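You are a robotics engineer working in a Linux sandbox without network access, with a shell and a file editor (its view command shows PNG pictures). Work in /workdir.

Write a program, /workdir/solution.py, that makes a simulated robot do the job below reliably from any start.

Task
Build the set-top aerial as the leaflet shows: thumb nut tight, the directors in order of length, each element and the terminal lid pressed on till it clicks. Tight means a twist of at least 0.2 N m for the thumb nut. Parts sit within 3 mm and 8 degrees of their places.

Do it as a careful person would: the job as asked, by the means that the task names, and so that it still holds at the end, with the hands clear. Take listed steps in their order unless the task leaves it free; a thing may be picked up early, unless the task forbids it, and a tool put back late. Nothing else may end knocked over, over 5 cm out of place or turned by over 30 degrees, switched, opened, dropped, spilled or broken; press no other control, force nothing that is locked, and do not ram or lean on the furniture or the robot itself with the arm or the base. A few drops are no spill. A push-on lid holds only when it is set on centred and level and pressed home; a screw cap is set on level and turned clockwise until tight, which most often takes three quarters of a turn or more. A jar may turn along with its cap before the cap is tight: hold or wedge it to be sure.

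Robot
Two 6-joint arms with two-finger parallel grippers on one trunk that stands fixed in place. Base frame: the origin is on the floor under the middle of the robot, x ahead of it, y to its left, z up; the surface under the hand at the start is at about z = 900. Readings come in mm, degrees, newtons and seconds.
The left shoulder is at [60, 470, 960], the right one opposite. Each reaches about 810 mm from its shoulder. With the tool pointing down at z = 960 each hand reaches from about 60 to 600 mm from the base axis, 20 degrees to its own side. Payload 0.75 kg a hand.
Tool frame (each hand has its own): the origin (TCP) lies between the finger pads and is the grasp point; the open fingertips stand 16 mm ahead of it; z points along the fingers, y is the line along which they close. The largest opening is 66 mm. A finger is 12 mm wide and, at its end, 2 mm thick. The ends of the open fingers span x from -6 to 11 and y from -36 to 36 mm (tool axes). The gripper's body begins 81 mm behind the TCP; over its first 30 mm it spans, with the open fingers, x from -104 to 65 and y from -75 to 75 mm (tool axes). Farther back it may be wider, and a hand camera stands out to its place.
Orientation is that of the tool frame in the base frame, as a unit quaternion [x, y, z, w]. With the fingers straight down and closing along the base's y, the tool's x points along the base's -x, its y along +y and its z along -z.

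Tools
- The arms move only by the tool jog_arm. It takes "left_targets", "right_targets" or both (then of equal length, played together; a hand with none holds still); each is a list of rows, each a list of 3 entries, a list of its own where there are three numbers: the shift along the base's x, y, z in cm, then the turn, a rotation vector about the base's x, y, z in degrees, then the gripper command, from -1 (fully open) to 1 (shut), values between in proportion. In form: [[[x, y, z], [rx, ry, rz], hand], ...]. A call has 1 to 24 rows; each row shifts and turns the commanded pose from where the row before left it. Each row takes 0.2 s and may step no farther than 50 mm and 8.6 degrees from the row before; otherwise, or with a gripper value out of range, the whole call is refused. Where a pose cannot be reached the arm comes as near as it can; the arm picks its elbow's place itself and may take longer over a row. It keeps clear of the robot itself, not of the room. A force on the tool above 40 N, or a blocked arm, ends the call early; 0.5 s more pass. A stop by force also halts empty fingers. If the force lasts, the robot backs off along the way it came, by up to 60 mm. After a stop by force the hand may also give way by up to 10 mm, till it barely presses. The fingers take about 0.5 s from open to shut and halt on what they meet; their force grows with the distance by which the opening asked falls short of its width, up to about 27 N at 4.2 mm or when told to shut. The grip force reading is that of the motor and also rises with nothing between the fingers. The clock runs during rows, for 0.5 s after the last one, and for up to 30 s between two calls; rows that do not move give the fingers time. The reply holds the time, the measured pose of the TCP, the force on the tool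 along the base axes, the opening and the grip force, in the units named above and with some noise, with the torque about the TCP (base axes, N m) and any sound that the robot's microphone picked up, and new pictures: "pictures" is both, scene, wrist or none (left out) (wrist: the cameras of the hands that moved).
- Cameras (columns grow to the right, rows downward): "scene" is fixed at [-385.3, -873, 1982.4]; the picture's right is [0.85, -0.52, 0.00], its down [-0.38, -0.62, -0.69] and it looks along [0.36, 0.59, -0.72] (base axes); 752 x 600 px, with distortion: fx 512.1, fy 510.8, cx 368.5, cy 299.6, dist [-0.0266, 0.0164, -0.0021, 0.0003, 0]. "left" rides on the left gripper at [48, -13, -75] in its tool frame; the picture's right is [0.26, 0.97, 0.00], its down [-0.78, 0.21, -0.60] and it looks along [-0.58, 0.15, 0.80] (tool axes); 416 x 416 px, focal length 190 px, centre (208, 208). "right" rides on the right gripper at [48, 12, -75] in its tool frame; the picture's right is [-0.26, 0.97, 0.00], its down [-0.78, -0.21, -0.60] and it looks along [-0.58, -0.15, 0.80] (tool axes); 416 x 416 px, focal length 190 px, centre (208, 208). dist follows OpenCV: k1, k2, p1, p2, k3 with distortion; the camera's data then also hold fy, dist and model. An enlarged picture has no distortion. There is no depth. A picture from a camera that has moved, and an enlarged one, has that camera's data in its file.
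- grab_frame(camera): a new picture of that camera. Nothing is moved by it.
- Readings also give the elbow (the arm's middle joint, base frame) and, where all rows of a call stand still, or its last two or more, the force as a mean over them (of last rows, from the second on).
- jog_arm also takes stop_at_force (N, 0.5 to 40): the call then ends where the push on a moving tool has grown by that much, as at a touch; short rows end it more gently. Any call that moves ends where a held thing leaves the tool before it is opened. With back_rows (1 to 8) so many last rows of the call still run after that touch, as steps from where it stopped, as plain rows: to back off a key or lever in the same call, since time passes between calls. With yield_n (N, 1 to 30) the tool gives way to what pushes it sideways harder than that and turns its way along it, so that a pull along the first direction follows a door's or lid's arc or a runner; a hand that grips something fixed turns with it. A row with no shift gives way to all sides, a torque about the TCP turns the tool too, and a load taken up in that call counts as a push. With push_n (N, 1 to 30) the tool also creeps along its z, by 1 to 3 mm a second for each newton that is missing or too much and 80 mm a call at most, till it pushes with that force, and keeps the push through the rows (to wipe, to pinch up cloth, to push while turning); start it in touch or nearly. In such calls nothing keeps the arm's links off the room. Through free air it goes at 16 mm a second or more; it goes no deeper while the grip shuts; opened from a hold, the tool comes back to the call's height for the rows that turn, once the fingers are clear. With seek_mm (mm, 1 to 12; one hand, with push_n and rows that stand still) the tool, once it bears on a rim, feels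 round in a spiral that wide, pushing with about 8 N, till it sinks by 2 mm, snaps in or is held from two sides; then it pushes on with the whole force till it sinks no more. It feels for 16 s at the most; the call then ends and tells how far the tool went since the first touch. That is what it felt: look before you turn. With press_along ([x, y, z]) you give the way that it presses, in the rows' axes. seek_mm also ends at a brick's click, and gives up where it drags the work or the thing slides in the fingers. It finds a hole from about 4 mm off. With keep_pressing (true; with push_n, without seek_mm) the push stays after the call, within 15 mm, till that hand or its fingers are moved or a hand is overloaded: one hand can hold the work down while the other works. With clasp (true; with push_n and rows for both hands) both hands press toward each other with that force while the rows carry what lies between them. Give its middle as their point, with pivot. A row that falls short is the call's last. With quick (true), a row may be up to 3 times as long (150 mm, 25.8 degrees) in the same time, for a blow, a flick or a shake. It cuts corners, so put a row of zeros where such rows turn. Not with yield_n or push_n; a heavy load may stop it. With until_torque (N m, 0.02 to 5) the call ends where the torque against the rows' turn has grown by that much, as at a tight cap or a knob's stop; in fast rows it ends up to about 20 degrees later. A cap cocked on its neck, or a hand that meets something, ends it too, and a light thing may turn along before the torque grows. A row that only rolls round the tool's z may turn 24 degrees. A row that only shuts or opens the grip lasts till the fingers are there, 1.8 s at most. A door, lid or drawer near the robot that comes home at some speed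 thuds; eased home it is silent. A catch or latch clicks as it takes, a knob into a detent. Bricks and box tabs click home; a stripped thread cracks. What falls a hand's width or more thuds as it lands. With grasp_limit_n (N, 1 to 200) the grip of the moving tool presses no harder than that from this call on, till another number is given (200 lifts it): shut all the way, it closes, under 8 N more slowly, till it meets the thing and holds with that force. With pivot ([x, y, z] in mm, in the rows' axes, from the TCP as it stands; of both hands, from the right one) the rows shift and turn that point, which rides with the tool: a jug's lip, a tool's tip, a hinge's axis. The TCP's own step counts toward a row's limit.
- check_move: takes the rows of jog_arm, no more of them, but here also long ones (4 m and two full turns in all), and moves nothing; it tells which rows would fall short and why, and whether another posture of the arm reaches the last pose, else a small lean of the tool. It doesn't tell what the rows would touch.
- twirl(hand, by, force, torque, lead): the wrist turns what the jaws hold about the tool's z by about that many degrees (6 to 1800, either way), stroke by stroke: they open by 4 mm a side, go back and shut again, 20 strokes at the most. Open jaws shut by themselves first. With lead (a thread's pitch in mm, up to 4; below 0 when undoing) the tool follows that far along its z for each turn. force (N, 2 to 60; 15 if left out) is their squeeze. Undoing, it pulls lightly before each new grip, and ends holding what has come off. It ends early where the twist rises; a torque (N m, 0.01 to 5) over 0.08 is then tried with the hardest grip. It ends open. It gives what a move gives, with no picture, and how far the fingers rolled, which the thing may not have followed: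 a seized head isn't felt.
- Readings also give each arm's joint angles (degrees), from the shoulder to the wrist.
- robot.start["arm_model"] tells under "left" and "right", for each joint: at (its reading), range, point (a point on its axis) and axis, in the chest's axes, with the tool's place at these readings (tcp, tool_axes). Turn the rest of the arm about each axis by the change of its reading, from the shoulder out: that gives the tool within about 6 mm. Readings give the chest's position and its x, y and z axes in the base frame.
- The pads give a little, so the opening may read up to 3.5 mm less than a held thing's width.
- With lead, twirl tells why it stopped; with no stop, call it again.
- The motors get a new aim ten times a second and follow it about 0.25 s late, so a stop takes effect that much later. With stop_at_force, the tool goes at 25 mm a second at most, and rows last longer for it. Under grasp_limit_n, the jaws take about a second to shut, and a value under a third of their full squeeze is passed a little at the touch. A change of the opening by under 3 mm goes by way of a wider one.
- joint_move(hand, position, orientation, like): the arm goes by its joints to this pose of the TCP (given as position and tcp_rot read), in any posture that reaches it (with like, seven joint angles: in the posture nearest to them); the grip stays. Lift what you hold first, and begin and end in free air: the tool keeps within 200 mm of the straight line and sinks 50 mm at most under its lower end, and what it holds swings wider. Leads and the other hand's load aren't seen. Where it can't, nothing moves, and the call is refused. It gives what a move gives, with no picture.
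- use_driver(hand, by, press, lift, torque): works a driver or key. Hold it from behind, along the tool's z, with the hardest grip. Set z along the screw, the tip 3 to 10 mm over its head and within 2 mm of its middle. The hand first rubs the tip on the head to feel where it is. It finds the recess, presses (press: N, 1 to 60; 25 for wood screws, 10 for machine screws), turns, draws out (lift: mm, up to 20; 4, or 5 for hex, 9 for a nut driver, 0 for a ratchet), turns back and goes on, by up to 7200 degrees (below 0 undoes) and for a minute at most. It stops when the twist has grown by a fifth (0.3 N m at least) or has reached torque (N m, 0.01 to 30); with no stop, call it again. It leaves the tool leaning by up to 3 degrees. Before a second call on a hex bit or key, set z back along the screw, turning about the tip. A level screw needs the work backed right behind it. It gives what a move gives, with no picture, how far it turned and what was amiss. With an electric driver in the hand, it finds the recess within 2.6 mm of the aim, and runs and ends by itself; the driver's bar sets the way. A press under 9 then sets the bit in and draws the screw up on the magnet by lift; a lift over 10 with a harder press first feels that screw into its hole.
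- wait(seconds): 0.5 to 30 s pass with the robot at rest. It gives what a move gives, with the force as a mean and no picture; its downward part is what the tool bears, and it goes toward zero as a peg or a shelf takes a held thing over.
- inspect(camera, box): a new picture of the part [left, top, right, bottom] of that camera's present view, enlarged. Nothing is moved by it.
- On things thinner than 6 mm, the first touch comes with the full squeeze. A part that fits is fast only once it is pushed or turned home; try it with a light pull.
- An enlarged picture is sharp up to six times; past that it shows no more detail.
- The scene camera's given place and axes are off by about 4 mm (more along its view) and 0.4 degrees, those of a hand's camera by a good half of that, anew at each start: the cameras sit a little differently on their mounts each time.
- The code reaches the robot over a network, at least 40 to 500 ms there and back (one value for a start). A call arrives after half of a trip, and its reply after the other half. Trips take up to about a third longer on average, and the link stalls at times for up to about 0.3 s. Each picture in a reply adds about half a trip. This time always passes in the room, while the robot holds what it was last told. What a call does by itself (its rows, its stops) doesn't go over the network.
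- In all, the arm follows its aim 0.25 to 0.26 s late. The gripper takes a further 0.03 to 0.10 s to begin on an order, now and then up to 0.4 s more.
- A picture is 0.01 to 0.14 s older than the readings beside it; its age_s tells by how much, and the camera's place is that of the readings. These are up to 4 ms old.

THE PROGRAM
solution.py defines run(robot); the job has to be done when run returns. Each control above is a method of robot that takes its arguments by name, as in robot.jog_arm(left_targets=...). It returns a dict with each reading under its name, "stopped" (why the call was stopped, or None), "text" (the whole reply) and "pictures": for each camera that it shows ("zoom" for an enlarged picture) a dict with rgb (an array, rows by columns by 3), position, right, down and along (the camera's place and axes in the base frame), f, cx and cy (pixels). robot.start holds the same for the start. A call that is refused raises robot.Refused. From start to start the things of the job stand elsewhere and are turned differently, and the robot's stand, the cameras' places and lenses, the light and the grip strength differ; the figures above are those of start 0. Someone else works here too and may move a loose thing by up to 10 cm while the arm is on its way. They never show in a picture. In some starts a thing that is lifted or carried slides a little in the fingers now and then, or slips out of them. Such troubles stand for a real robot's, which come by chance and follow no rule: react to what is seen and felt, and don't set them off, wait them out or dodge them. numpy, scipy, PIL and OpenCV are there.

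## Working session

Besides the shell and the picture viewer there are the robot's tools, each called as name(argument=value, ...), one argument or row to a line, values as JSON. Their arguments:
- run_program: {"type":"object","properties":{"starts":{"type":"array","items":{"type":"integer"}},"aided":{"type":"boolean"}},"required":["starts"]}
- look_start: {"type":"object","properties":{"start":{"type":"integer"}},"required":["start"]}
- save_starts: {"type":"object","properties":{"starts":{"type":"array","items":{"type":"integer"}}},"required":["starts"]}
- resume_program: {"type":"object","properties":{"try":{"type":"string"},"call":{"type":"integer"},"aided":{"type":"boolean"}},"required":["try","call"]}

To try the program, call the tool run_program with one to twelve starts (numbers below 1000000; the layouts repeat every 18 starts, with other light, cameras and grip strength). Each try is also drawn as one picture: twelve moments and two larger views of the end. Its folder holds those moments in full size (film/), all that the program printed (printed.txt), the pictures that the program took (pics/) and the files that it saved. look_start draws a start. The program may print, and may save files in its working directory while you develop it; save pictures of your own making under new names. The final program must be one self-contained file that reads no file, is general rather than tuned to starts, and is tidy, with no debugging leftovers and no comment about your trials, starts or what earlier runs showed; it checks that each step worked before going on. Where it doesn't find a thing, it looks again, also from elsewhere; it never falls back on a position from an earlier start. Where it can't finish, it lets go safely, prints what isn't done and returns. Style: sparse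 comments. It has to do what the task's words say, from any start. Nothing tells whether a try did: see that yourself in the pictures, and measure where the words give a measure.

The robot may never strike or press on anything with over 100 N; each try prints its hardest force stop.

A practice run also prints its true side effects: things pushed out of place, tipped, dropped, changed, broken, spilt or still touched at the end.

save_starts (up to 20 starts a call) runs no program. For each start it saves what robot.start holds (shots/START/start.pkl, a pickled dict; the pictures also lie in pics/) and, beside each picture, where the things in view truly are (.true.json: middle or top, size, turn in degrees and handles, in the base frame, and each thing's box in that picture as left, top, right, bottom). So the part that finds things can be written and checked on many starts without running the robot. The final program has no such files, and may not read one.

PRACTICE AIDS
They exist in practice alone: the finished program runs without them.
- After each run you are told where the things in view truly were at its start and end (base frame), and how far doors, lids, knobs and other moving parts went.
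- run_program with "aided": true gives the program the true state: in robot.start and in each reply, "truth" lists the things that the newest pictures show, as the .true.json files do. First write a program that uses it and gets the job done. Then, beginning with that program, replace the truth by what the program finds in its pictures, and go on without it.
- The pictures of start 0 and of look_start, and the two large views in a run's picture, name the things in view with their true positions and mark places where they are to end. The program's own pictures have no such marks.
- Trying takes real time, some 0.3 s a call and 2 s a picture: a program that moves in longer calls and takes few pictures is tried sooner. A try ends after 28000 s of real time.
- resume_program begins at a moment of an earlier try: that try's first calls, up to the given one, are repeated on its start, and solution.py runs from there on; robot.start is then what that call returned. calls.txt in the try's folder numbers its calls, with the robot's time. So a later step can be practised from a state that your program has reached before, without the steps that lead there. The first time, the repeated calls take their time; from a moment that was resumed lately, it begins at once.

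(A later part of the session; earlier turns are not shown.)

View /workdir/tmp/m.png

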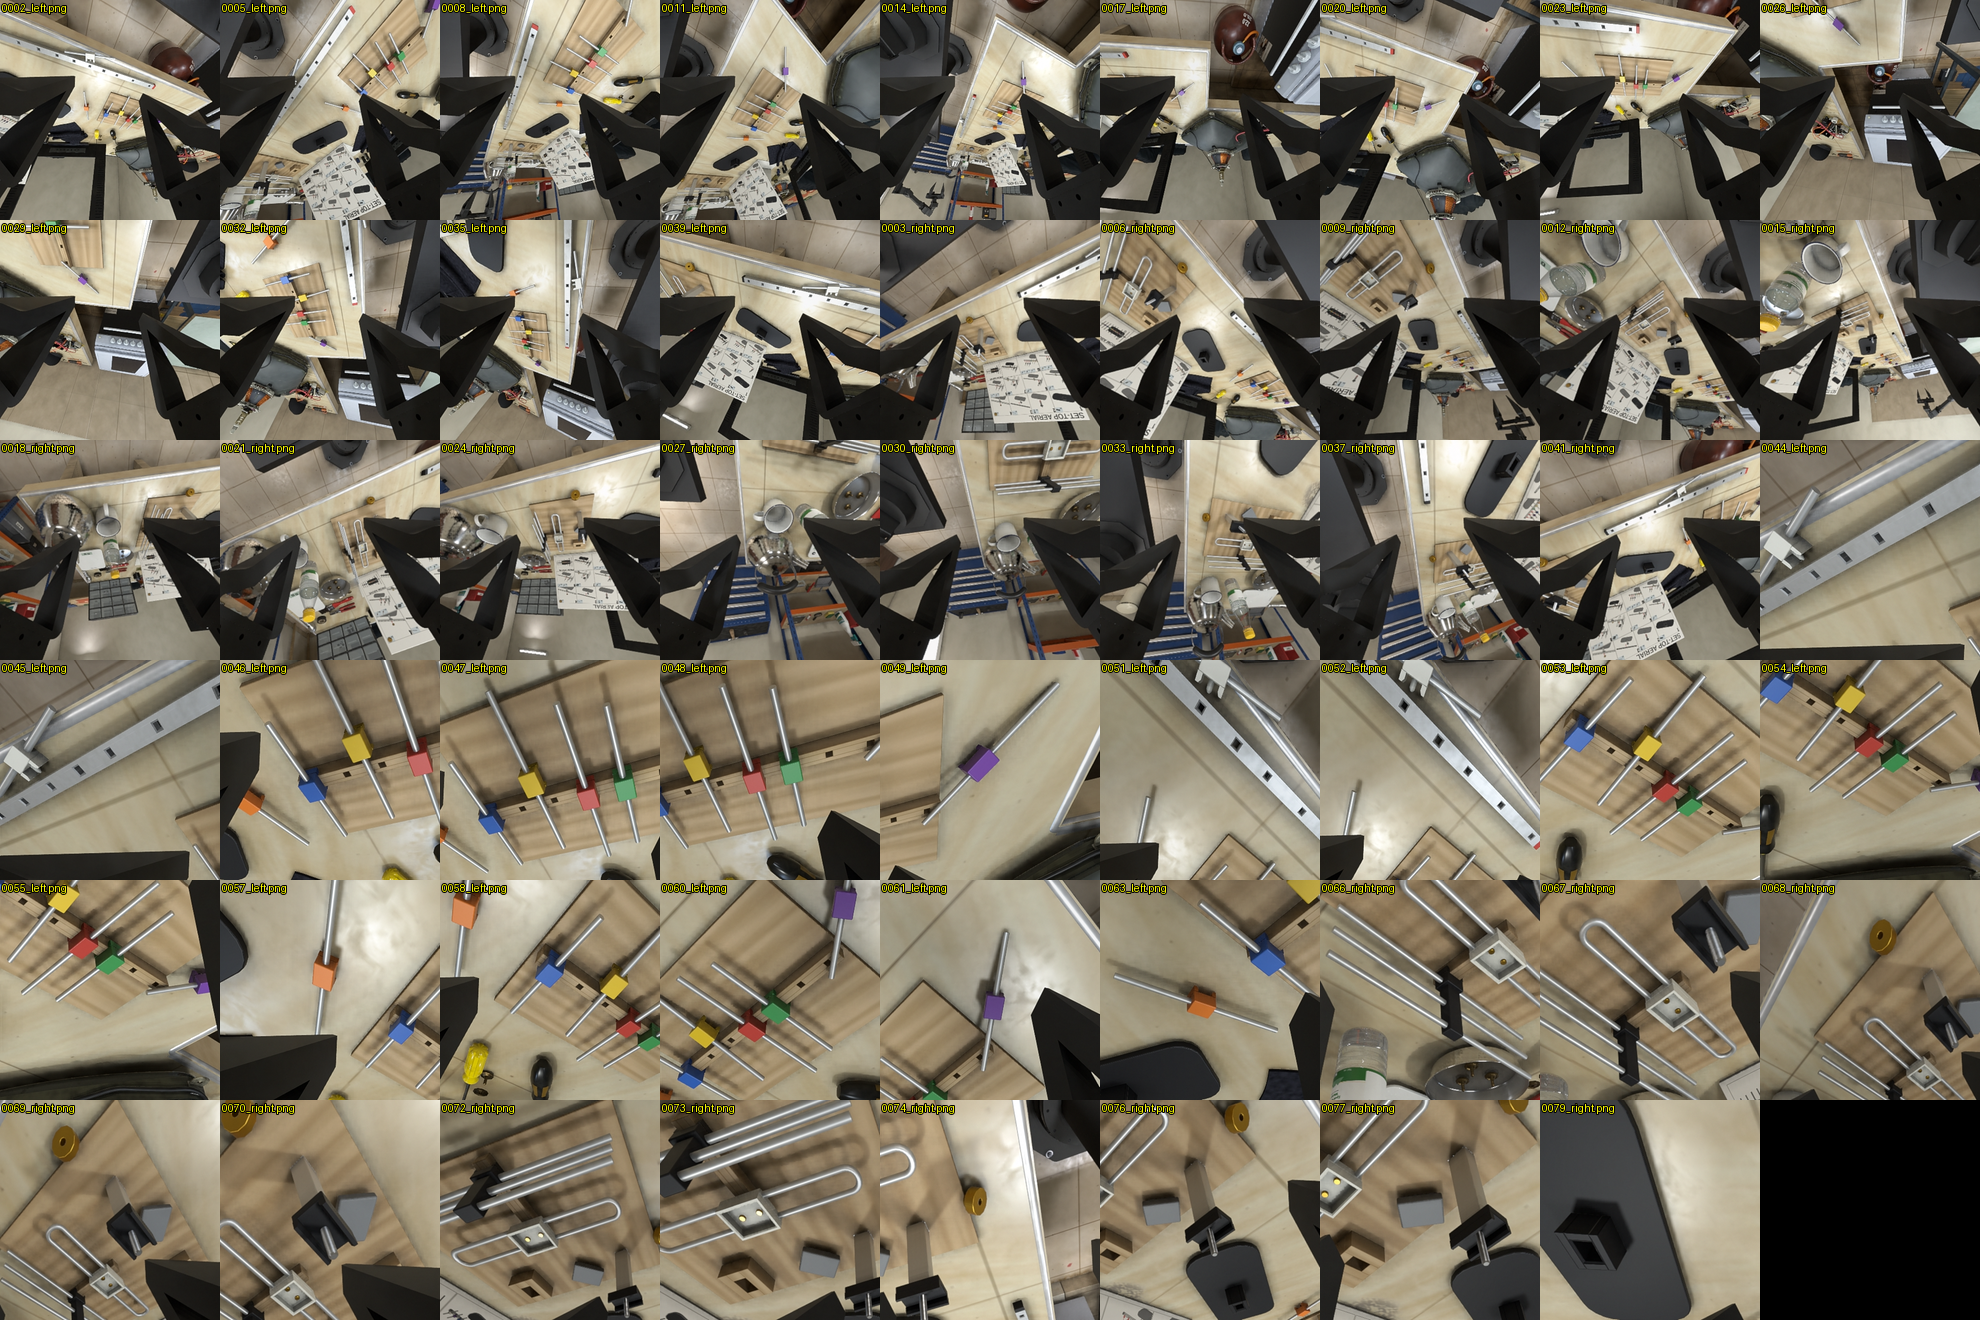

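```bash
cd /workdir; ls; cat src/a_geom.py; cat src/b_arm.py
```

```text
dev
pics
runs
shots
solution.py
src
start0
tmp
"""Builds the set-top aerial with two arms.

The arms calibrate themselves from their hand cameras, every part is located by fitting
its shape to pictures, and each fitting is watched and checked before the next one.
Units: mm, degrees, newtons.
"""
import itertools

import cv2
import numpy as np
from scipy import ndimage
from scipy.optimize import least_squares
from scipy.spatial import ConvexHull, cKDTree
from scipy.spatial.transform import Rotation

TABLE = 900.0
EX, EY, EZ = np.eye(3)
inv = np.linalg.inv


# ---------------------------------------------------------------- geometry

def norm(v):
    return np.linalg.norm(v, axis=-1)


def unit(v):
    v = np.asarray(v, float)
    return v / np.maximum(norm(v), 1e-9)[..., None]


def rot(vector):
    return Rotation.from_rotvec(np.array(vector, float), degrees=True).as_matrix()


def rotvec(R):
    return Rotation.from_matrix(R[..., :3, :3]).as_rotvec(degrees=True)


def pose(p=(0, 0, 0), R=np.eye(3)):
    T = np.zeros(np.broadcast_shapes(np.shape(p)[:-1], R.shape[:-2]) + (4, 4))
    T[..., :3, :3], T[..., :3, 3], T[..., 3, 3] = R, p, 1
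    return T


def spin(axis, angle):
    """Pose(s) turned about coordinate axis 0, 1 or 2."""
    c, s = np.cos(np.radians(angle)), np.sin(np.radians(angle))
    T = np.zeros(np.shape(angle) + (4, 4)) + np.eye(4)
    i, j = (axis + 1) % 3, (axis + 2) % 3
    T[..., i, i], T[..., i, j], T[..., j, i], T[..., j, j] = c, -s, s, c
    return T


def shift(x=0.0, y=0.0, z=0.0):
    return pose((x, y, z))


def apply(T, points):
    points = np.asarray(points, float)
    if points.ndim == 1:
        return T[..., :3, :3] @ points + T[..., :3, 3]
    return points @ np.swapaxes(T[..., :3, :3], -1, -2) + T[..., None, :3, 3]


def nudged(T, step):
    return pose(T[:3, 3] + step[..., :3], rot(step[..., 3:]) @ T[:3, :3])


def offset(A, B):
    """Shift and turn, in the parent's axes, that lead from pose B to pose A."""
    turn = rotvec(A[..., :3, :3] @ np.swapaxes(B[..., :3, :3], -1, -2))
    return np.concatenate([A[..., :3, 3] - B[..., :3, 3], turn], -1)


def angle(a, b):
    return np.degrees(np.arccos(np.clip(np.sum(unit(a) * unit(b), -1), -1, 1)))


def heading(v):
    return np.degrees(np.arctan2(v[..., 1], v[..., 0]))


def swing(a, b):
    """The shortest rotation that takes direction a to direction b."""
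    return rot(unit(np.cross(a, b)) * angle(a, b))


# ---------------------------------------------------------------- kinematics

UPPER_ARM, FOREARM, HAND_LENGTH = (60.0, 0.0, 300.0), 300.0, 199.8


def forward(q, shoulder, side):
    """Poses of the elbow, the wrist and the tool."""
    q = np.asarray(q, float)
    elbow = pose(shoulder) @ spin(2, -side * q[..., 0]) @ spin(1, q[..., 1]) @ pose(UPPER_ARM)
    wrist = elbow @ spin(1, q[..., 2]) @ shift(z=FOREARM) @ spin(2, -side * q[..., 3])
    tool = wrist @ spin(1, q[..., 4]) @ spin(2, -side * q[..., 5]) @ shift(z=HAND_LENGTH)
    return elbow, wrist, tool


def inverse(T, shoulder, side):
    """Joint angles for tool pose(s); NaN where the arm is too short."""
    w = T[..., :3, 3] - HAND_LENGTH * T[..., :3, 2] - shoulder
    upper = norm(UPPER_ARM)
    kink = np.degrees(np.arctan2(UPPER_ARM[0], UPPER_ARM[2]))
    c = (np.sum(w * w, -1) - upper ** 2 - FOREARM ** 2) / (2 * upper * FOREARM)
    bend = np.arccos(np.where(np.abs(c) <= 1, c, np.nan))
    lean = np.degrees(np.arctan2(norm(w[..., :2]), w[..., 2])
                      - np.arctan2(FOREARM * np.sin(bend), upper + FOREARM * np.cos(bend)))
    yaw, bend = heading(w), np.degrees(bend)
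    M = spin(1, -lean - bend) @ spin(2, -yaw) @ T
    roll = heading(M[..., :2, 2])
    pitch = np.degrees(np.arccos(np.clip(M[..., 2, 2], -1, 1)))
    twist = np.degrees(np.arctan2(M[..., 2, 1], -M[..., 2, 0]))
    return np.stack([-side * yaw, lean - kink, bend + kink, -side * roll, pitch, -side * twist], -1)


JOINT_LOW = np.array([-100, -70, 20, -120, 12, -168])
JOINT_HIGH = np.array([100, 66, 165, 120, 120, 168])
FULL_OPENING = 66.0


class Trouble(Exception):
    """A step did not go as it should."""


def fingers_down(yaw=0.0, pitch=0.0, roll=0.0):
    return spin(2, yaw) @ spin(1, 180 + np.asarray(pitch)) @ spin(0, roll)


class Arm:
    """One arm. Poses are true ones: the readings corrected by the calibration."""

    def __init__(self, rig, name):
        self.rig, self.name, self.side = rig, name, 1 if name == "left" else -1
        start = rig.state
        model = start["arm_model"][name]
        chest = np.round(start["chest position"])
        self.shoulder = chest + model["point"][1]
        tool = pose(chest + model["tcp"], Rotation.from_matrix(np.transpose(model["tool_axes"])).as_matrix())
        self.given_mount = inv(tool) @ camera_pose(start["pictures"][name])
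        self.errors = np.zeros(12)      # six joint offsets, then the camera's shift and turn
        self.slack = np.zeros(6)        # where each joint lies in its friction band, -1 to 1
        self.opening = FULL_OPENING
        self.held = None

    def fk(self, q):
        return forward(q, self.shoulder, self.side)[2]

    def ik(self, T):
        return inverse(T, self.shoulder, self.side)

    def reading(self, key):
        return np.array(self.rig.state[f"{self.name}_{key}"], float)

    @property
    def motors(self):
        return self.ik(pose(self.reading("position"), Rotation.from_quat(self.reading("tcp_rot")).as_matrix()))

    @property
    def q(self):
        return self.motors + self.errors[:6]

    @property
    def tool(self):
        return self.fk(self.q)

    @property
    def mount(self):
        return nudged(self.given_mount, self.errors[6:])

    @property
    def width(self):
        return float(self.reading("width"))

    def margin(self, T):
        """Degrees left to the nearest joint limit; negative out of reach."""
        q = self.ik(T) - self.errors[:6]
        return np.nan_to_num(np.minimum(q - JOINT_LOW, JOINT_HIGH - q).min(-1), nan=-99)

    def friction(self, q):
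        reach = norm(forward(q, self.shoulder, self.side)[1][:2, 3] - self.shoulder[:2])
        return np.array([0.18, 0.27 + reach * 0.0011, 0.33, 0.1, 0.23, 0.08])

    def rows(self, path, shake=()):
        """Rows along a joint path, leading each joint by its friction. Shaking centres the joints."""
        last, before, slack, rows = self.fk(self.motors), self.q, self.slack, []
        steps = [(q, None) for q in path] + [(path[-1], s) for s in shake]
        for q, shaken in steps:
            slack = np.clip(slack + (q - before) / 0.1, -1, 1) if shaken is None else np.zeros(6) + shaken
            aim = self.fk(q - self.errors[:6] + self.friction(q) * (slack - self.slack))
            step = offset(aim, last)
            n = int(max(norm(step[:3]) / 49, norm(step[3:]) / 8.5)) + 1
            rows += [[list(step[:3] / 10 / n), list(step[3:] / n), 1 - 2 * self.opening / FULL_OPENING]] * n
            last, before = aim, q
        self.slack = np.clip(slack, -1, 1)
        return rows

    def line(self, goal, step=40.0, turn=7.0, start=None):
        start = self.tool if start is None else start
        way = offset(goal, start)
        n = int(max(norm(way[:3]) / step, norm(way[3:]) / turn)) + 1
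        return self.ik(nudged(start, way * np.arange(1, n + 1)[:, None] / n))

    def arc(self, goal, step=42.0, turn=7.5, start=None):
        """A joint path on which the wrist unwinds the long way round where it has to."""
        q0, q1 = self.q if start is None else self.ik(start), self.ik(goal)
        probe = self.fk(np.linspace(q0, q1, 13))
        way = offset(probe[1:], probe[:-1])
        n = int(max(norm(way[:, :3]).sum() / step, norm(way[:, 3:]).sum() / turn)) + 1
        return np.linspace(q0, q1, n + 1)[1:]

    def follow(self, path, shake=(), **options):
        return self.rig.play({self: self.rows(path, shake)}, **options)


def camera_pose(picture):
    axes = np.stack([picture["right"], picture["down"], picture["along"]], 1)
    return pose(picture["position"], Rotation.from_matrix(axes).as_matrix())


class Rig:
    """The link to the robot, with its latest readings."""

    def __init__(self, robot):
        self.robot, self.state = robot, dict(robot.start)
        self.arms = [Arm(self, "left"), Arm(self, "right")]
        self.sounds = []

    def other(self, arm):
        return self.arms[1 - self.arms.index(arm)]

    def call(self, control, **arguments):
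        reply = getattr(self.robot, control)(**arguments)
        self.state.update(reply)
        return reply

    def play(self, rows, **options):
        count = max(len(r) for r in rows.values())
        rows = {arm: r + [[[0, 0, 0], [0, 0, 0], r[-1][2]]] * (count - len(r)) for arm, r in rows.items()}
        for i in range(0, count, 24):
            reply = self.call("jog_arm", **{f"{a.name}_targets": r[i:i + 24] for a, r in rows.items()}, **options)
            if reply["stopped"]:
                break
        return reply
```

```bash
cd /workdir; cat solution.py; cat dev/rec.py dev/mont.py dev/build.py; ls runs; ls dev
```

```text
import sys; sys.path.insert(0,'/workdir/dev')
from core import *
from rec import *
SURVEY=[(260,150,1135,10,-10,0),(330,200,1135,-60,0,-12),(360,330,1150,-75,-12,-8),(370,470,1180,-65,0,-12),(340,600,1190,-80,-15,0),
 (260,620,1190,-10,-18,0),(330,480,1180,5,0,10),(290,340,1150,-5,-22,-8),(370,540,1190,70,-8,10),(370,400,1160,80,-15,5),(360,260,1140,65,0,12),(320,110,1125,75,0,20),(290,30,1125,0,-15,20)]
def run(robot):
    rb=Rec(robot); rig=Rig(rb); pickle.dump(robot.start,open('start.pkl','wb'))
    rb.tag='cal'
    def st(a,p): return shift(p[0],a.side*p[1],p[2])@fingers_down(a.side*p[3],p[4],a.side*p[5])
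    for k,p in enumerate(SURVEY):
        groups=[rig.arms] if p[1]>=140 else [[a] for a in rig.arms]
        for g in groups:
            rows={}
            for a in rig.arms:
                T=st(a,p if a in g else SURVEY[10]); assert a.margin(T)>0,(p,a.ik(T))
                path=a.arc(T); rows[a]=a.rows(list(path)+[path[-1]])
            rig.play(rows)
            for a in g: rig.call('grab_frame',camera=a.name)
    rb.tag='close'
    rig.play({a:a.rows(a.arc(st(a,SURVEY[7]))) for a in rig.arms})
    names=['aerial foot','mast','boom','thumb nut','reflector','dipole','director','terminal lid']
    th=sorted([t for t in robot.start['truth'] if t['name'] in names],key=lambda t:t['centre'][1])
    for a in rig.arms:
        mine=[np.array(t['centre']) for t in th if t['centre'][1]*a.side>0]
        need=[[] for _ in mine]
        c=np.array(list(itertools.product((220,300,380),np.arange(60,650,60)*a.side,(1140,),range(-90,91,30),(-20,0,20))),float)
        T=pose(c[:,:3])@fingers_down(c[:,3],c[:,4]); T=T[a.margin(T)>3]; C=T@a.mount
        X=apply(inv(C),np.array(mine)); uv=208+189.8*X[...,:2]/X[...,2:]
        vis=(X[...,2]>0)&(uv.min(-1)>40)&(uv[...,0]<376)&((uv[...,1]<125)|((abs(uv[...,0]-212)<35)&(uv[...,1]<300)))
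        d=C[:,None,:3,3]-np.array(mine); vis&=(norm(d)<480)&(angle(d,EZ)<52)
        for it in range(6):
            gain=np.stack([vis[:,i]*(len(n)<2)*(angle(d[:,i],n[0])>30 if n else 1)*(1.5-norm(d[:,i])/600) for i,n in enumerate(need)],1)
            k=np.argmax(gain.sum(1))
            if gain[k].sum()==0: break
            path=a.arc(T[k]); a.follow(list(path)+[path[-1]])
            for i in np.nonzero(gain[k])[0]:
                need[i].append(d[k,i]); hw=min(100,189.8*110/X[k,i,2]); u=np.clip(uv[k,i],hw,416-hw)
                rig.call('inspect',camera=a.name,box=[u[0]-hw,u[1]-hw,u[0]+hw,u[1]+hw])
        a.follow(a.arc(st(a,SURVEY[7])))
import os,time,pickle,cv2,numpy as np
class Rec:
    def __init__(s,robot,n=0,last=None):
        s.r=robot; s.n=n; s.last=dict(last or {}); s.last.update(robot.start); s.log=open('log.txt','w'); os.makedirs('rec',exist_ok=True); s.t0=time.time()
        s.start=robot.start; s.Refused=robot.Refused; s.tag=''; s.calls=open('calls.pkl','wb')
    def P(s,*a): print(*a,file=s.log,flush=True)
    def __getattr__(s,name):
        def f(**k):
            t=time.time()
            try: r=getattr(s.r,name)(**k)
            except s.Refused as e:
                s.P('REFUSED',name,e); raise
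            s.n+=1
            s.last.update({a:b for a,b in r.items() if a!='pictures' and 'times;' not in a})
            for cam,p in (r.get('pictures') or {}).items():
                d={a:b for a,b in p.items() if a!='rgb'}; d['cam']=k.get('camera',cam); d['state']={a:b for a,b in s.last.items() if a not in('pictures','text','arm_model')}; d['tag']=s.tag
                cv2.imwrite(f'rec/{s.n:04d}_{d["cam"]}.png',p['rgb'][...,::-1]); pickle.dump(d,open(f'rec/{s.n:04d}_{d["cam"]}.pkl','wb')); p['call']=s.n
            pickle.dump((s.n,name,k,{a:b for a,b in r.items() if a!='pictures'}),s.calls); s.calls.flush()
            extra=[l for l in r['text'].split('\n') if not l.startswith(('left_','right_','chest','time','left joints','right joints')) and 'times;' not in l]
            hs=[h for h in('left','right') if h+'_targets' in k or k.get('hand')==h]
            info=' '.join(f"{h[0].upper()} {r[h+'_position']} F{r[h+'_contact_force']} w{r[h+'_width']}/{r[h+'_gripper_force']}" for h in hs if h+'_position' in r).replace(', ',' ')
            opt={a:(np.round(b,2).tolist() if not isinstance(b,(str,bool)) else b) for a,b in k.items() if not a.endswith('targets') and a not in('box','camera','hand','pictures')}
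            s.P(f'#{s.n}',name[:4],k.get('camera',''),info,opt or '',r.get('stopped') or '',extra or '')
            return r
        return f
import sys
from PIL import Image, ImageDraw
def mont(files,out,cols=3,w=None,labels=None):
    ims=[Image.open(f).convert('RGB') if isinstance(f,str) else Image.fromarray(f) for f in files]
    if w: ims=[i.resize((w,int(i.height*w/i.width)),Image.LANCZOS) for i in ims]
    W=max(i.width for i in ims);H=max(i.height for i in ims)
    rows=(len(ims)+cols-1)//cols
    M=Image.new('RGB',(W*cols,H*rows))
    d=ImageDraw.Draw(M)
    for k,i in enumerate(ims):
        M.paste(i,((k%cols)*W,(k//cols)*H))
        l=labels[k] if labels else (files[k].split('/')[-1] if isinstance(files[k],str) else str(k))
        d.text(((k%cols)*W+2,(k//cols)*H+2),str(l),fill=(255,255,0),stroke_width=1,stroke_fill=(0,0,0))
    M.save(out)
if __name__=='__main__':
    mont(sys.argv[4:],sys.argv[1],int(sys.argv[2]),int(sys.argv[3]) or None)
import glob,sys
def build():
    s=''.join(open(f).read() for f in sorted(glob.glob('/workdir/src/[a-z]_*.py')))
    open('/workdir/dev/core.py','w').write(s); return s
if __name__=='__main__': build()
002_start0
003_start0
004_start0
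004_start10
004_start16
005_start15
005_start16
005_start7
006_start12
007_start12
007_start9
008_start0
008_start1
008_start10
008_start13
008_start16
008_start2
008_start3
008_start4
008_start5
008_start6
008_start7
008_start8
__pycache__
ba0.py
base0.py
build.py
cal0.py
core.py
mont.py
rec.py
```

```bash
cd /workdir; cat dev/ba0.py dev/cal0.py; cat shots/0/pics/*scene.true.json | head -c 5000; ls runs/004_start0/rec | head -80
```

```text
import sys,glob; sys.path.insert(0,'/workdir/dev')
from base0 import *
import scipy.sparse as sp
from scipy.sparse.linalg import spsolve
np.set_printoptions(precision=2,suppress=True,linewidth=200)
def load(run,cam=None,tag=None):
    out=[]
    for x in sorted(glob.glob(run+'/rec/*.pkl')):
        d=pickle.load(open(x,'rb'))
        if (cam and d['cam']!=cam) or (tag and d['tag']!=tag): continue
        d['rgb']=cv2.imread(x[:-3]+'png')[...,::-1].copy(); d['n']=int(x.split('/')[-1][:4])
        d['T']=pose(d['position'],Ro.from_matrix(np.stack([d['right'],d['down'],d['along']],1)).as_matrix())
        if d['cam']!='scene':
            s=d['state'];h=d['cam']; d['q']=np.delete(np.array(s[h+'_joint angles']),2); d['tool']=pose(s[h+'_position'],Ro.from_quat(s[h+'_tcp_rot']).as_matrix())
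        out.append(d)
    return out
def tracks(V):
    mx=np.percentile(np.stack([v['rgb'].max(2) for v in V]),90,axis=0)
    mask=cv2.erode((mx>95).astype(np.uint8),np.ones((9,9)))
    sift=cv2.SIFT_create(contrastThreshold=0.012)
    for v in V:
        k,d=sift.detectAndCompute(cv2.cvtColor(v['rgb'],cv2.COLOR_RGB2GRAY),mask)
        v['uv']=np.array([p.pt for p in k])+0.25; v['d']=d
    par={}
    def find(a):
        while par.setdefault(a,a)!=a: a=par[a]
        return a
    bf=cv2.BFMatcher()
    for i in range(len(V)):
        for j in range(i+1,min(len(V),i+14)):
            m=[(a.queryIdx,a.trainIdx) for a,b in bf.knnMatch(V[i]['d'],V[j]['d'],k=2) if a.distance<.72*b.distance]
            if len(m)<15: continue
            m=np.array(m); f=V[i]['f']
            E,inl=cv2.findEssentialMat(V[i]['uv'][m[:,0]],V[j]['uv'][m[:,1]],focal=f,pp=(208,208),method=cv2.USAC_MAGSAC,threshold=.7)
            if inl is None or inl.sum()<12: continue
            for a,b in m[inl.ravel()>0]: par[find((i,a))]=find((j,b))
    G={}
    for a in list(par): G.setdefault(find(a),[]).append(a)
    return [g for g in G.values() if len(g)>=3 and len({i for i,_ in g})==len(g)]
def ba(V,tr):
    ci=np.array([i for g in tr for i,_ in g]); pi=np.array([k for k,g in enumerate(tr) for _ in g]); uv=np.array([(V[i]['uv'][a]-208)/V[i]['f'] for g in tr for i,a in g])
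    T0=np.array([v['T'] for v in V]); T=T0.copy()
    d=np.einsum('nij,nj->ni',T[ci,:3,:3],np.c_[uv,np.ones(len(uv))]); d/=np.linalg.norm(d,axis=1)[:,None]
    A=np.zeros((len(tr),3,3)); b=np.zeros((len(tr),3)); M=np.eye(3)-d[:,:,None]*d[:,None]
    np.add.at(A,pi,M+1e-3*np.eye(3)); np.add.at(b,pi,np.einsum('nij,nj->ni',M,T[ci,:3,3])+1e-3*(T[ci,:3,3]+500*d)); X=np.linalg.solve(A,b[...,None])[...,0]
    n=len(V)
    for it in range(40):
        Xc=np.einsum('nji,nj->ni',T[ci,:3,:3],X[pi]-T[ci,:3,3]); z=np.maximum(Xc[:,2],30)
        r=(Xc[:,:2]/z[:,None]-uv)*190; e=np.linalg.norm(r,axis=1); s=max(.4,10*.75**it); w=1/np.sqrt(1+(e/s)**2)/.3
        Jc=np.zeros((len(uv),2,3)); Jc[:,0,0]=Jc[:,1,1]=190/z; Jc[:,:,2]=-190*Xc[:,:2]/z[:,None]**2
        Jx=np.einsum('nab,ncb->nac',Jc,T[ci,:3,:3])*w[:,None,None]
        Jr=np.cross(Jx,(X[pi]-T[ci,:3,3])[:,None])*np.pi/180
        vals=np.concatenate([-Jx,Jr,Jx],2); cols=np.concatenate([6*ci[:,None]+np.arange(6),6*n+3*pi[:,None]+np.arange(3)],1)[:,None].repeat(2,1)
        J=sp.csr_matrix((vals.ravel(),(np.arange(2*len(uv)).repeat(9),cols.ravel())),shape=(2*len(uv),6*n+3*len(tr)))
        pw=np.r_[np.tile([1/15]*3+[1/3]*3,n)**2,np.full(3*len(tr),1e-5)]
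        x0=np.r_[np.concatenate([np.r_[T[i,:3,3]-T0[i,:3,3],rvec(T[i,:3,:3]@T0[i,:3,:3].T)] for i in range(n)]),np.zeros(3*len(tr))]
        dx=-spsolve((J.T@J+sp.diags(pw)).tocsc(),J.T@(r*w[:,None]).ravel()+pw*x0)
        for i in range(n): T[i,:3,3]+=dx[6*i:6*i+3]; T[i,:3,:3]=rot(dx[6*i+3:6*i+6])@T[i,:3,:3]
        X+=dx[6*n:].reshape(-1,3)
    cnt=np.bincount(ci[e<.8],minlength=n)
    print('tracks',len(tr),'obs',len(uv),'med',np.median(e),'cnt',cnt)
    return T,X,cnt,(ci[e<1],pi[e<1],uv[e<1])
if __name__=='__main__':
    out={}
    for s in (7,15,16):
        for h in ('right','left'):
            V=load(f'runs/005_start{s}',h,'cal'); T,X,cnt,obs=ba(V,tracks(V))
            out[s,h]=dict(T=T,X=X,cnt=cnt,obs=obs,T0=np.array([v['T'] for v in V]),q=np.array([v['q'] for v in V]),tool=np.array([v['tool'] for v in V]),f=V[0]['f'])
    pickle.dump(out,open('tmp/ba0.pkl','wb'))
import sys; sys.path.insert(0,'/workdir/dev')
from base0 import *
from scipy.optimize import least_squares
np.set_printoptions(precision=2,suppress=True,linewidth=200)
D=pickle.load(open('tmp/ba0.pkl','rb'))
def Rn(ax,a):
    return Ro.from_rotvec(np.outer(a,ax),degrees=True).as_matrix()
def fk(q,h):
    sg=1 if h=='left' else -1
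    q=np.atleast_2d(q); p=np.tile([60,470.*sg,960],(len(q),1)); P=[];A=[]
    R=Rn([0,0,-sg],q[:,0]); P.append(p);A.append(R@[0,0,-sg])
    R=R@Rn([0,1,0],q[:,1]); P.append(p);A.append(R@[0,1,0]); p=p+R@[60,0,300]
    R=R@Rn([0,1,0],q[:,2]); P.append(p);A.append(R@[0,1,0]); p=p+R@[0,0,300]
    R=R@Rn([0,0,-sg],q[:,3]); P.append(p);A.append(R@[0,0,-sg])
    R=R@Rn([0,1,0],q[:,4]); P.append(p);A.append(R@[0,1,0])
    R=R@Rn([0,0,-sg],q[:,5]); P.append(p);A.append(R@[0,0,-sg]); p=p+R@[0,0,199.8]
    T=np.tile(np.eye(4),(len(q),1,1)); T[:,:3,:3]=R; T[:,:3,3]=p
    return T,np.stack(P,1),np.stack(A,1)
def torques(q,h):
    T,P,A=fk(q,h)
    ms=[(1,.8,P[:,1]*.4+P[:,2]*.6),(2,.75,P[:,2]*.45+P[:,3]*.55),(5,.85,(T@[6,0,-115,1])[:,:3])]
    t=np.zeros((len(q),6))
    for last,m,c in ms:
        for j in range(last+1): t[:,j]+=np.einsum('ni,ni->n',np.cross(c-P[:,j],[0,0,-9.81*m]),A[:,j])/1000
    return t
if __name__=='__main__':
  for (s,h),d in D.items():
    q=d['q']; T,P,A=fk(q,h)
    C=inv(d['tool'][0])@d['T0'][0]; tau=torques(q,h)
    print(s,h,'fk err',np.abs(T[:,:3,3]-d['tool'][:,:3,3]).max(0),np.abs(rvec(T[:,:3,:3]@d['tool'][:,:3,:3].transpose(0,2,1))).max(0),'cam',C[:3,3],rvec(C[:3,:3]),d['f'])
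    def res(x,mode):
        dq=np.r_[0,x[7:11],0]+0*q
        if mode>=1: dq=dq+tau*np.r_[0,x[17:21],0]
        if mode>=2: dq=dq+np.tanh(tau/.03)*np.r_[0,0,0,x[21:23],0]
        if mode>=3: dq=dq+(q-q.mean(0))*x[23:29]/100
        M=fk(q+dq,h)[0]@inv(T)@d['T0']@inv(C)@pose(x[11:14],rot(x[14:17]))@C
        W=d['T'].copy(); W[:,:3,3]=(W[:,:3,3]-W[:,:3,3].mean(0))*(1+x[6]/100)+W[:,:3,3].mean(0); W=pose(x[:3],rot(x[3:6]))@W
        E=inv(M@inv(C))@W@inv(C)
        return (W-M)[:,:3,3],rvec(E[:,:3,:3])
    for mode in range(4):
        f=lambda x:np.r_[res(x,mode)[0].ravel()/1,res(x,mode)[1].ravel()/.2,x[7:]/10]
        x=least_squares(f,np.zeros(29)).x; a,b=res(x,mode)
        print('  ',mode,a.std(0),b.std(0),'off',x[7:11],'cam',x[11:17],'comp',x[17:21],'play',x[21:23],x[23:])
{"time_s": 0.0, "things": [{"name": "aerial foot", "centre": [491.0, -126.0, 923.0], "size": [260.0, 124.0, 46.0], "yaw": -93.0, "tilt": 0, "foot_top_z": [900.0, 946.0], "box": [450, 261, 527, 315]}, {"name": "mast", "centre": [380.0, -294.0, 963.0], "size": [40.0, 24.0, 126.0], "yaw": 172.0, "tilt": 0, "foot_top_z": [900.0, 1026.0], "box": [492, 306, 513, 341]}, {"name": "boom", "centre": [275.0, -155.0, 907.0], "size": [464.0, 15.0, 15.0], "yaw": -90.0, "tilt": 0, "foot_top_z": [900.0, 915.0], "box": [388, 270, 493, 380]}, {"name": "thumb nut", "centre": [405.0, -381.0, 907.0], "size": [26.0, 26.0, 15.0], "yaw": 74.0, "tilt": 0, "foot_top_z": [900.0, 915.0], "box": [521, 348, 532, 358]}, {"name": "reflector", "centre": [405.0, -600.0, 954.0], "size": [18.0, 260.0, 79.0], "yaw": -90.0, "tilt": 0, "foot_top_z": [915.0, 994.0], "box": [553, 371, 640, 437]}, {"name": "dipole", "centre": [482.0, -547.0, 923.0], "size": [32.0, 230.0, 31.0], "yaw": -95.0, "tilt": 10, "foot_top_z": [899.0, 948.0], "box":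 [562, 363, 632, 401]}, {"name": "director", "centre": [425.0, 161.0, 926.0], "size": [18.0, 188.0, 23.0], "yaw": -86.0, "tilt": 0, "foot_top_z": [915.0, 938.0], "box": [391, 223, 437, 247]}, {"name": "director", "centre": [417.0, 269.0, 926.0], "size": [18.0, 179.0, 23.0], "yaw": -86.0, "tilt": 0, "foot_top_z": [915.0, 938.0], "box": [372, 208, 415, 229]}, {"name": "director", "centre": [484.0, 90.0, 919.0], "size": [18.0, 170.0, 23.0], "yaw": -85.0, "tilt": 10, "foot_top_z": [893.0, 946.0], "box": [422, 239, 442, 250]}, {"name": "director", "centre": [422.0, 197.0, 926.0], "size": [18.0, 161.0, 23.0], "yaw": -86.0, "tilt": 0, "foot_top_z": [915.0, 938.0], "box": [388, 220, 427, 239]}, {"name": "director", "centre": [281.0, 69.0, 926.0], "size": [18.0, 152.0, 23.0], "yaw": 3.0, "tilt": 0, "foot_top_z": [915.0, 938.0], "box": [378, 253, 409, 282]}, {"name": "director", "centre": [420.0, 233.0, 926.0], "size": [18.0, 143.0, 23.0], "yaw": -86.0, "tilt": 0, "foot_top_z": [915.0, 938.0], "box": [383, 216, 417, 232]}, {"name": "director", "centre": [243.0, 50.0, 911.0], "size": [18.0, 134.0, 23.0], "yaw": -177.0, "tilt": 0, "foot_top_z": [900.0, 923.0], "box": [373, 266, 400, 292]}, {"name": "terminal lid", "centre": [397.0, -667.0, 908.0], "size": [34.0, 44.0, 16.0], "yaw": 173.0, "tilt": 0, "foot_top_z": [900.0, 916.0], "box": [598, 426, 624, 448]}, {"name": "director board", "centre": [425.0, 161.0, 912.0], "size": [250.0, 200.0, 24.0], "yaw": -86.0, "tilt": 0, "foot_top_z": [900.0, 924.0], "box": [367, 212, 451, 276]}, {"name": "fittings board", "centre": [405.0, -520.0, 915.0], "size": [200.0, 280.0, 30.0], "yaw": -90.0, "tilt": 0, "foot_top_z": [900.0, 930.0], "box": [496, 342, 636, 451]}]}0005_right.pkl
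0005_right.png
0006_right.pkl
0006_right.png
0010_right.pkl
0010_right.png
0011_right.pkl
0011_right.png
0015_right.pkl
0015_right.png
0016_right.pkl
0016_right.png
0020_right.pkl
0020_right.png
0021_right.pkl
0021_right.png
0025_right.pkl
0025_right.png
0026_right.pkl
0026_right.png
0030_right.pkl
0030_right.png
0031_right.pkl
0031_right.png
0035_right.pkl
0035_right.png
0036_right.pkl
0036_right.png
0040_right.pkl
0040_right.png
0041_right.pkl
0041_right.png
0045_right.pkl
0045_right.png
0046_right.pkl
0046_right.png
0050_right.pkl
0050_right.png
0051_right.pkl
0051_right.png
0055_right.pkl
0055_right.png
0056_right.pkl
0056_right.png
0060_right.pkl
0060_right.png
0061_right.pkl
0061_right.png
0065_right.pkl
0065_right.png
0066_right.pkl
0066_right.png
0070_right.pkl
0070_right.png
0071_right.pkl
0071_right.png
0075_right.pkl
0075_right.png
0076_right.pkl
0076_right.png
0081_left.pkl
0081_left.png
0082_left.pkl
0082_left.png
0086_left.pkl
0086_left.png
0087_left.pkl
0087_left.png
0091_left.pkl
0091_left.png
0092_left.pkl
0092_left.png
0096_left.pkl
0096_left.png
0097_left.pkl
0097_left.png
```

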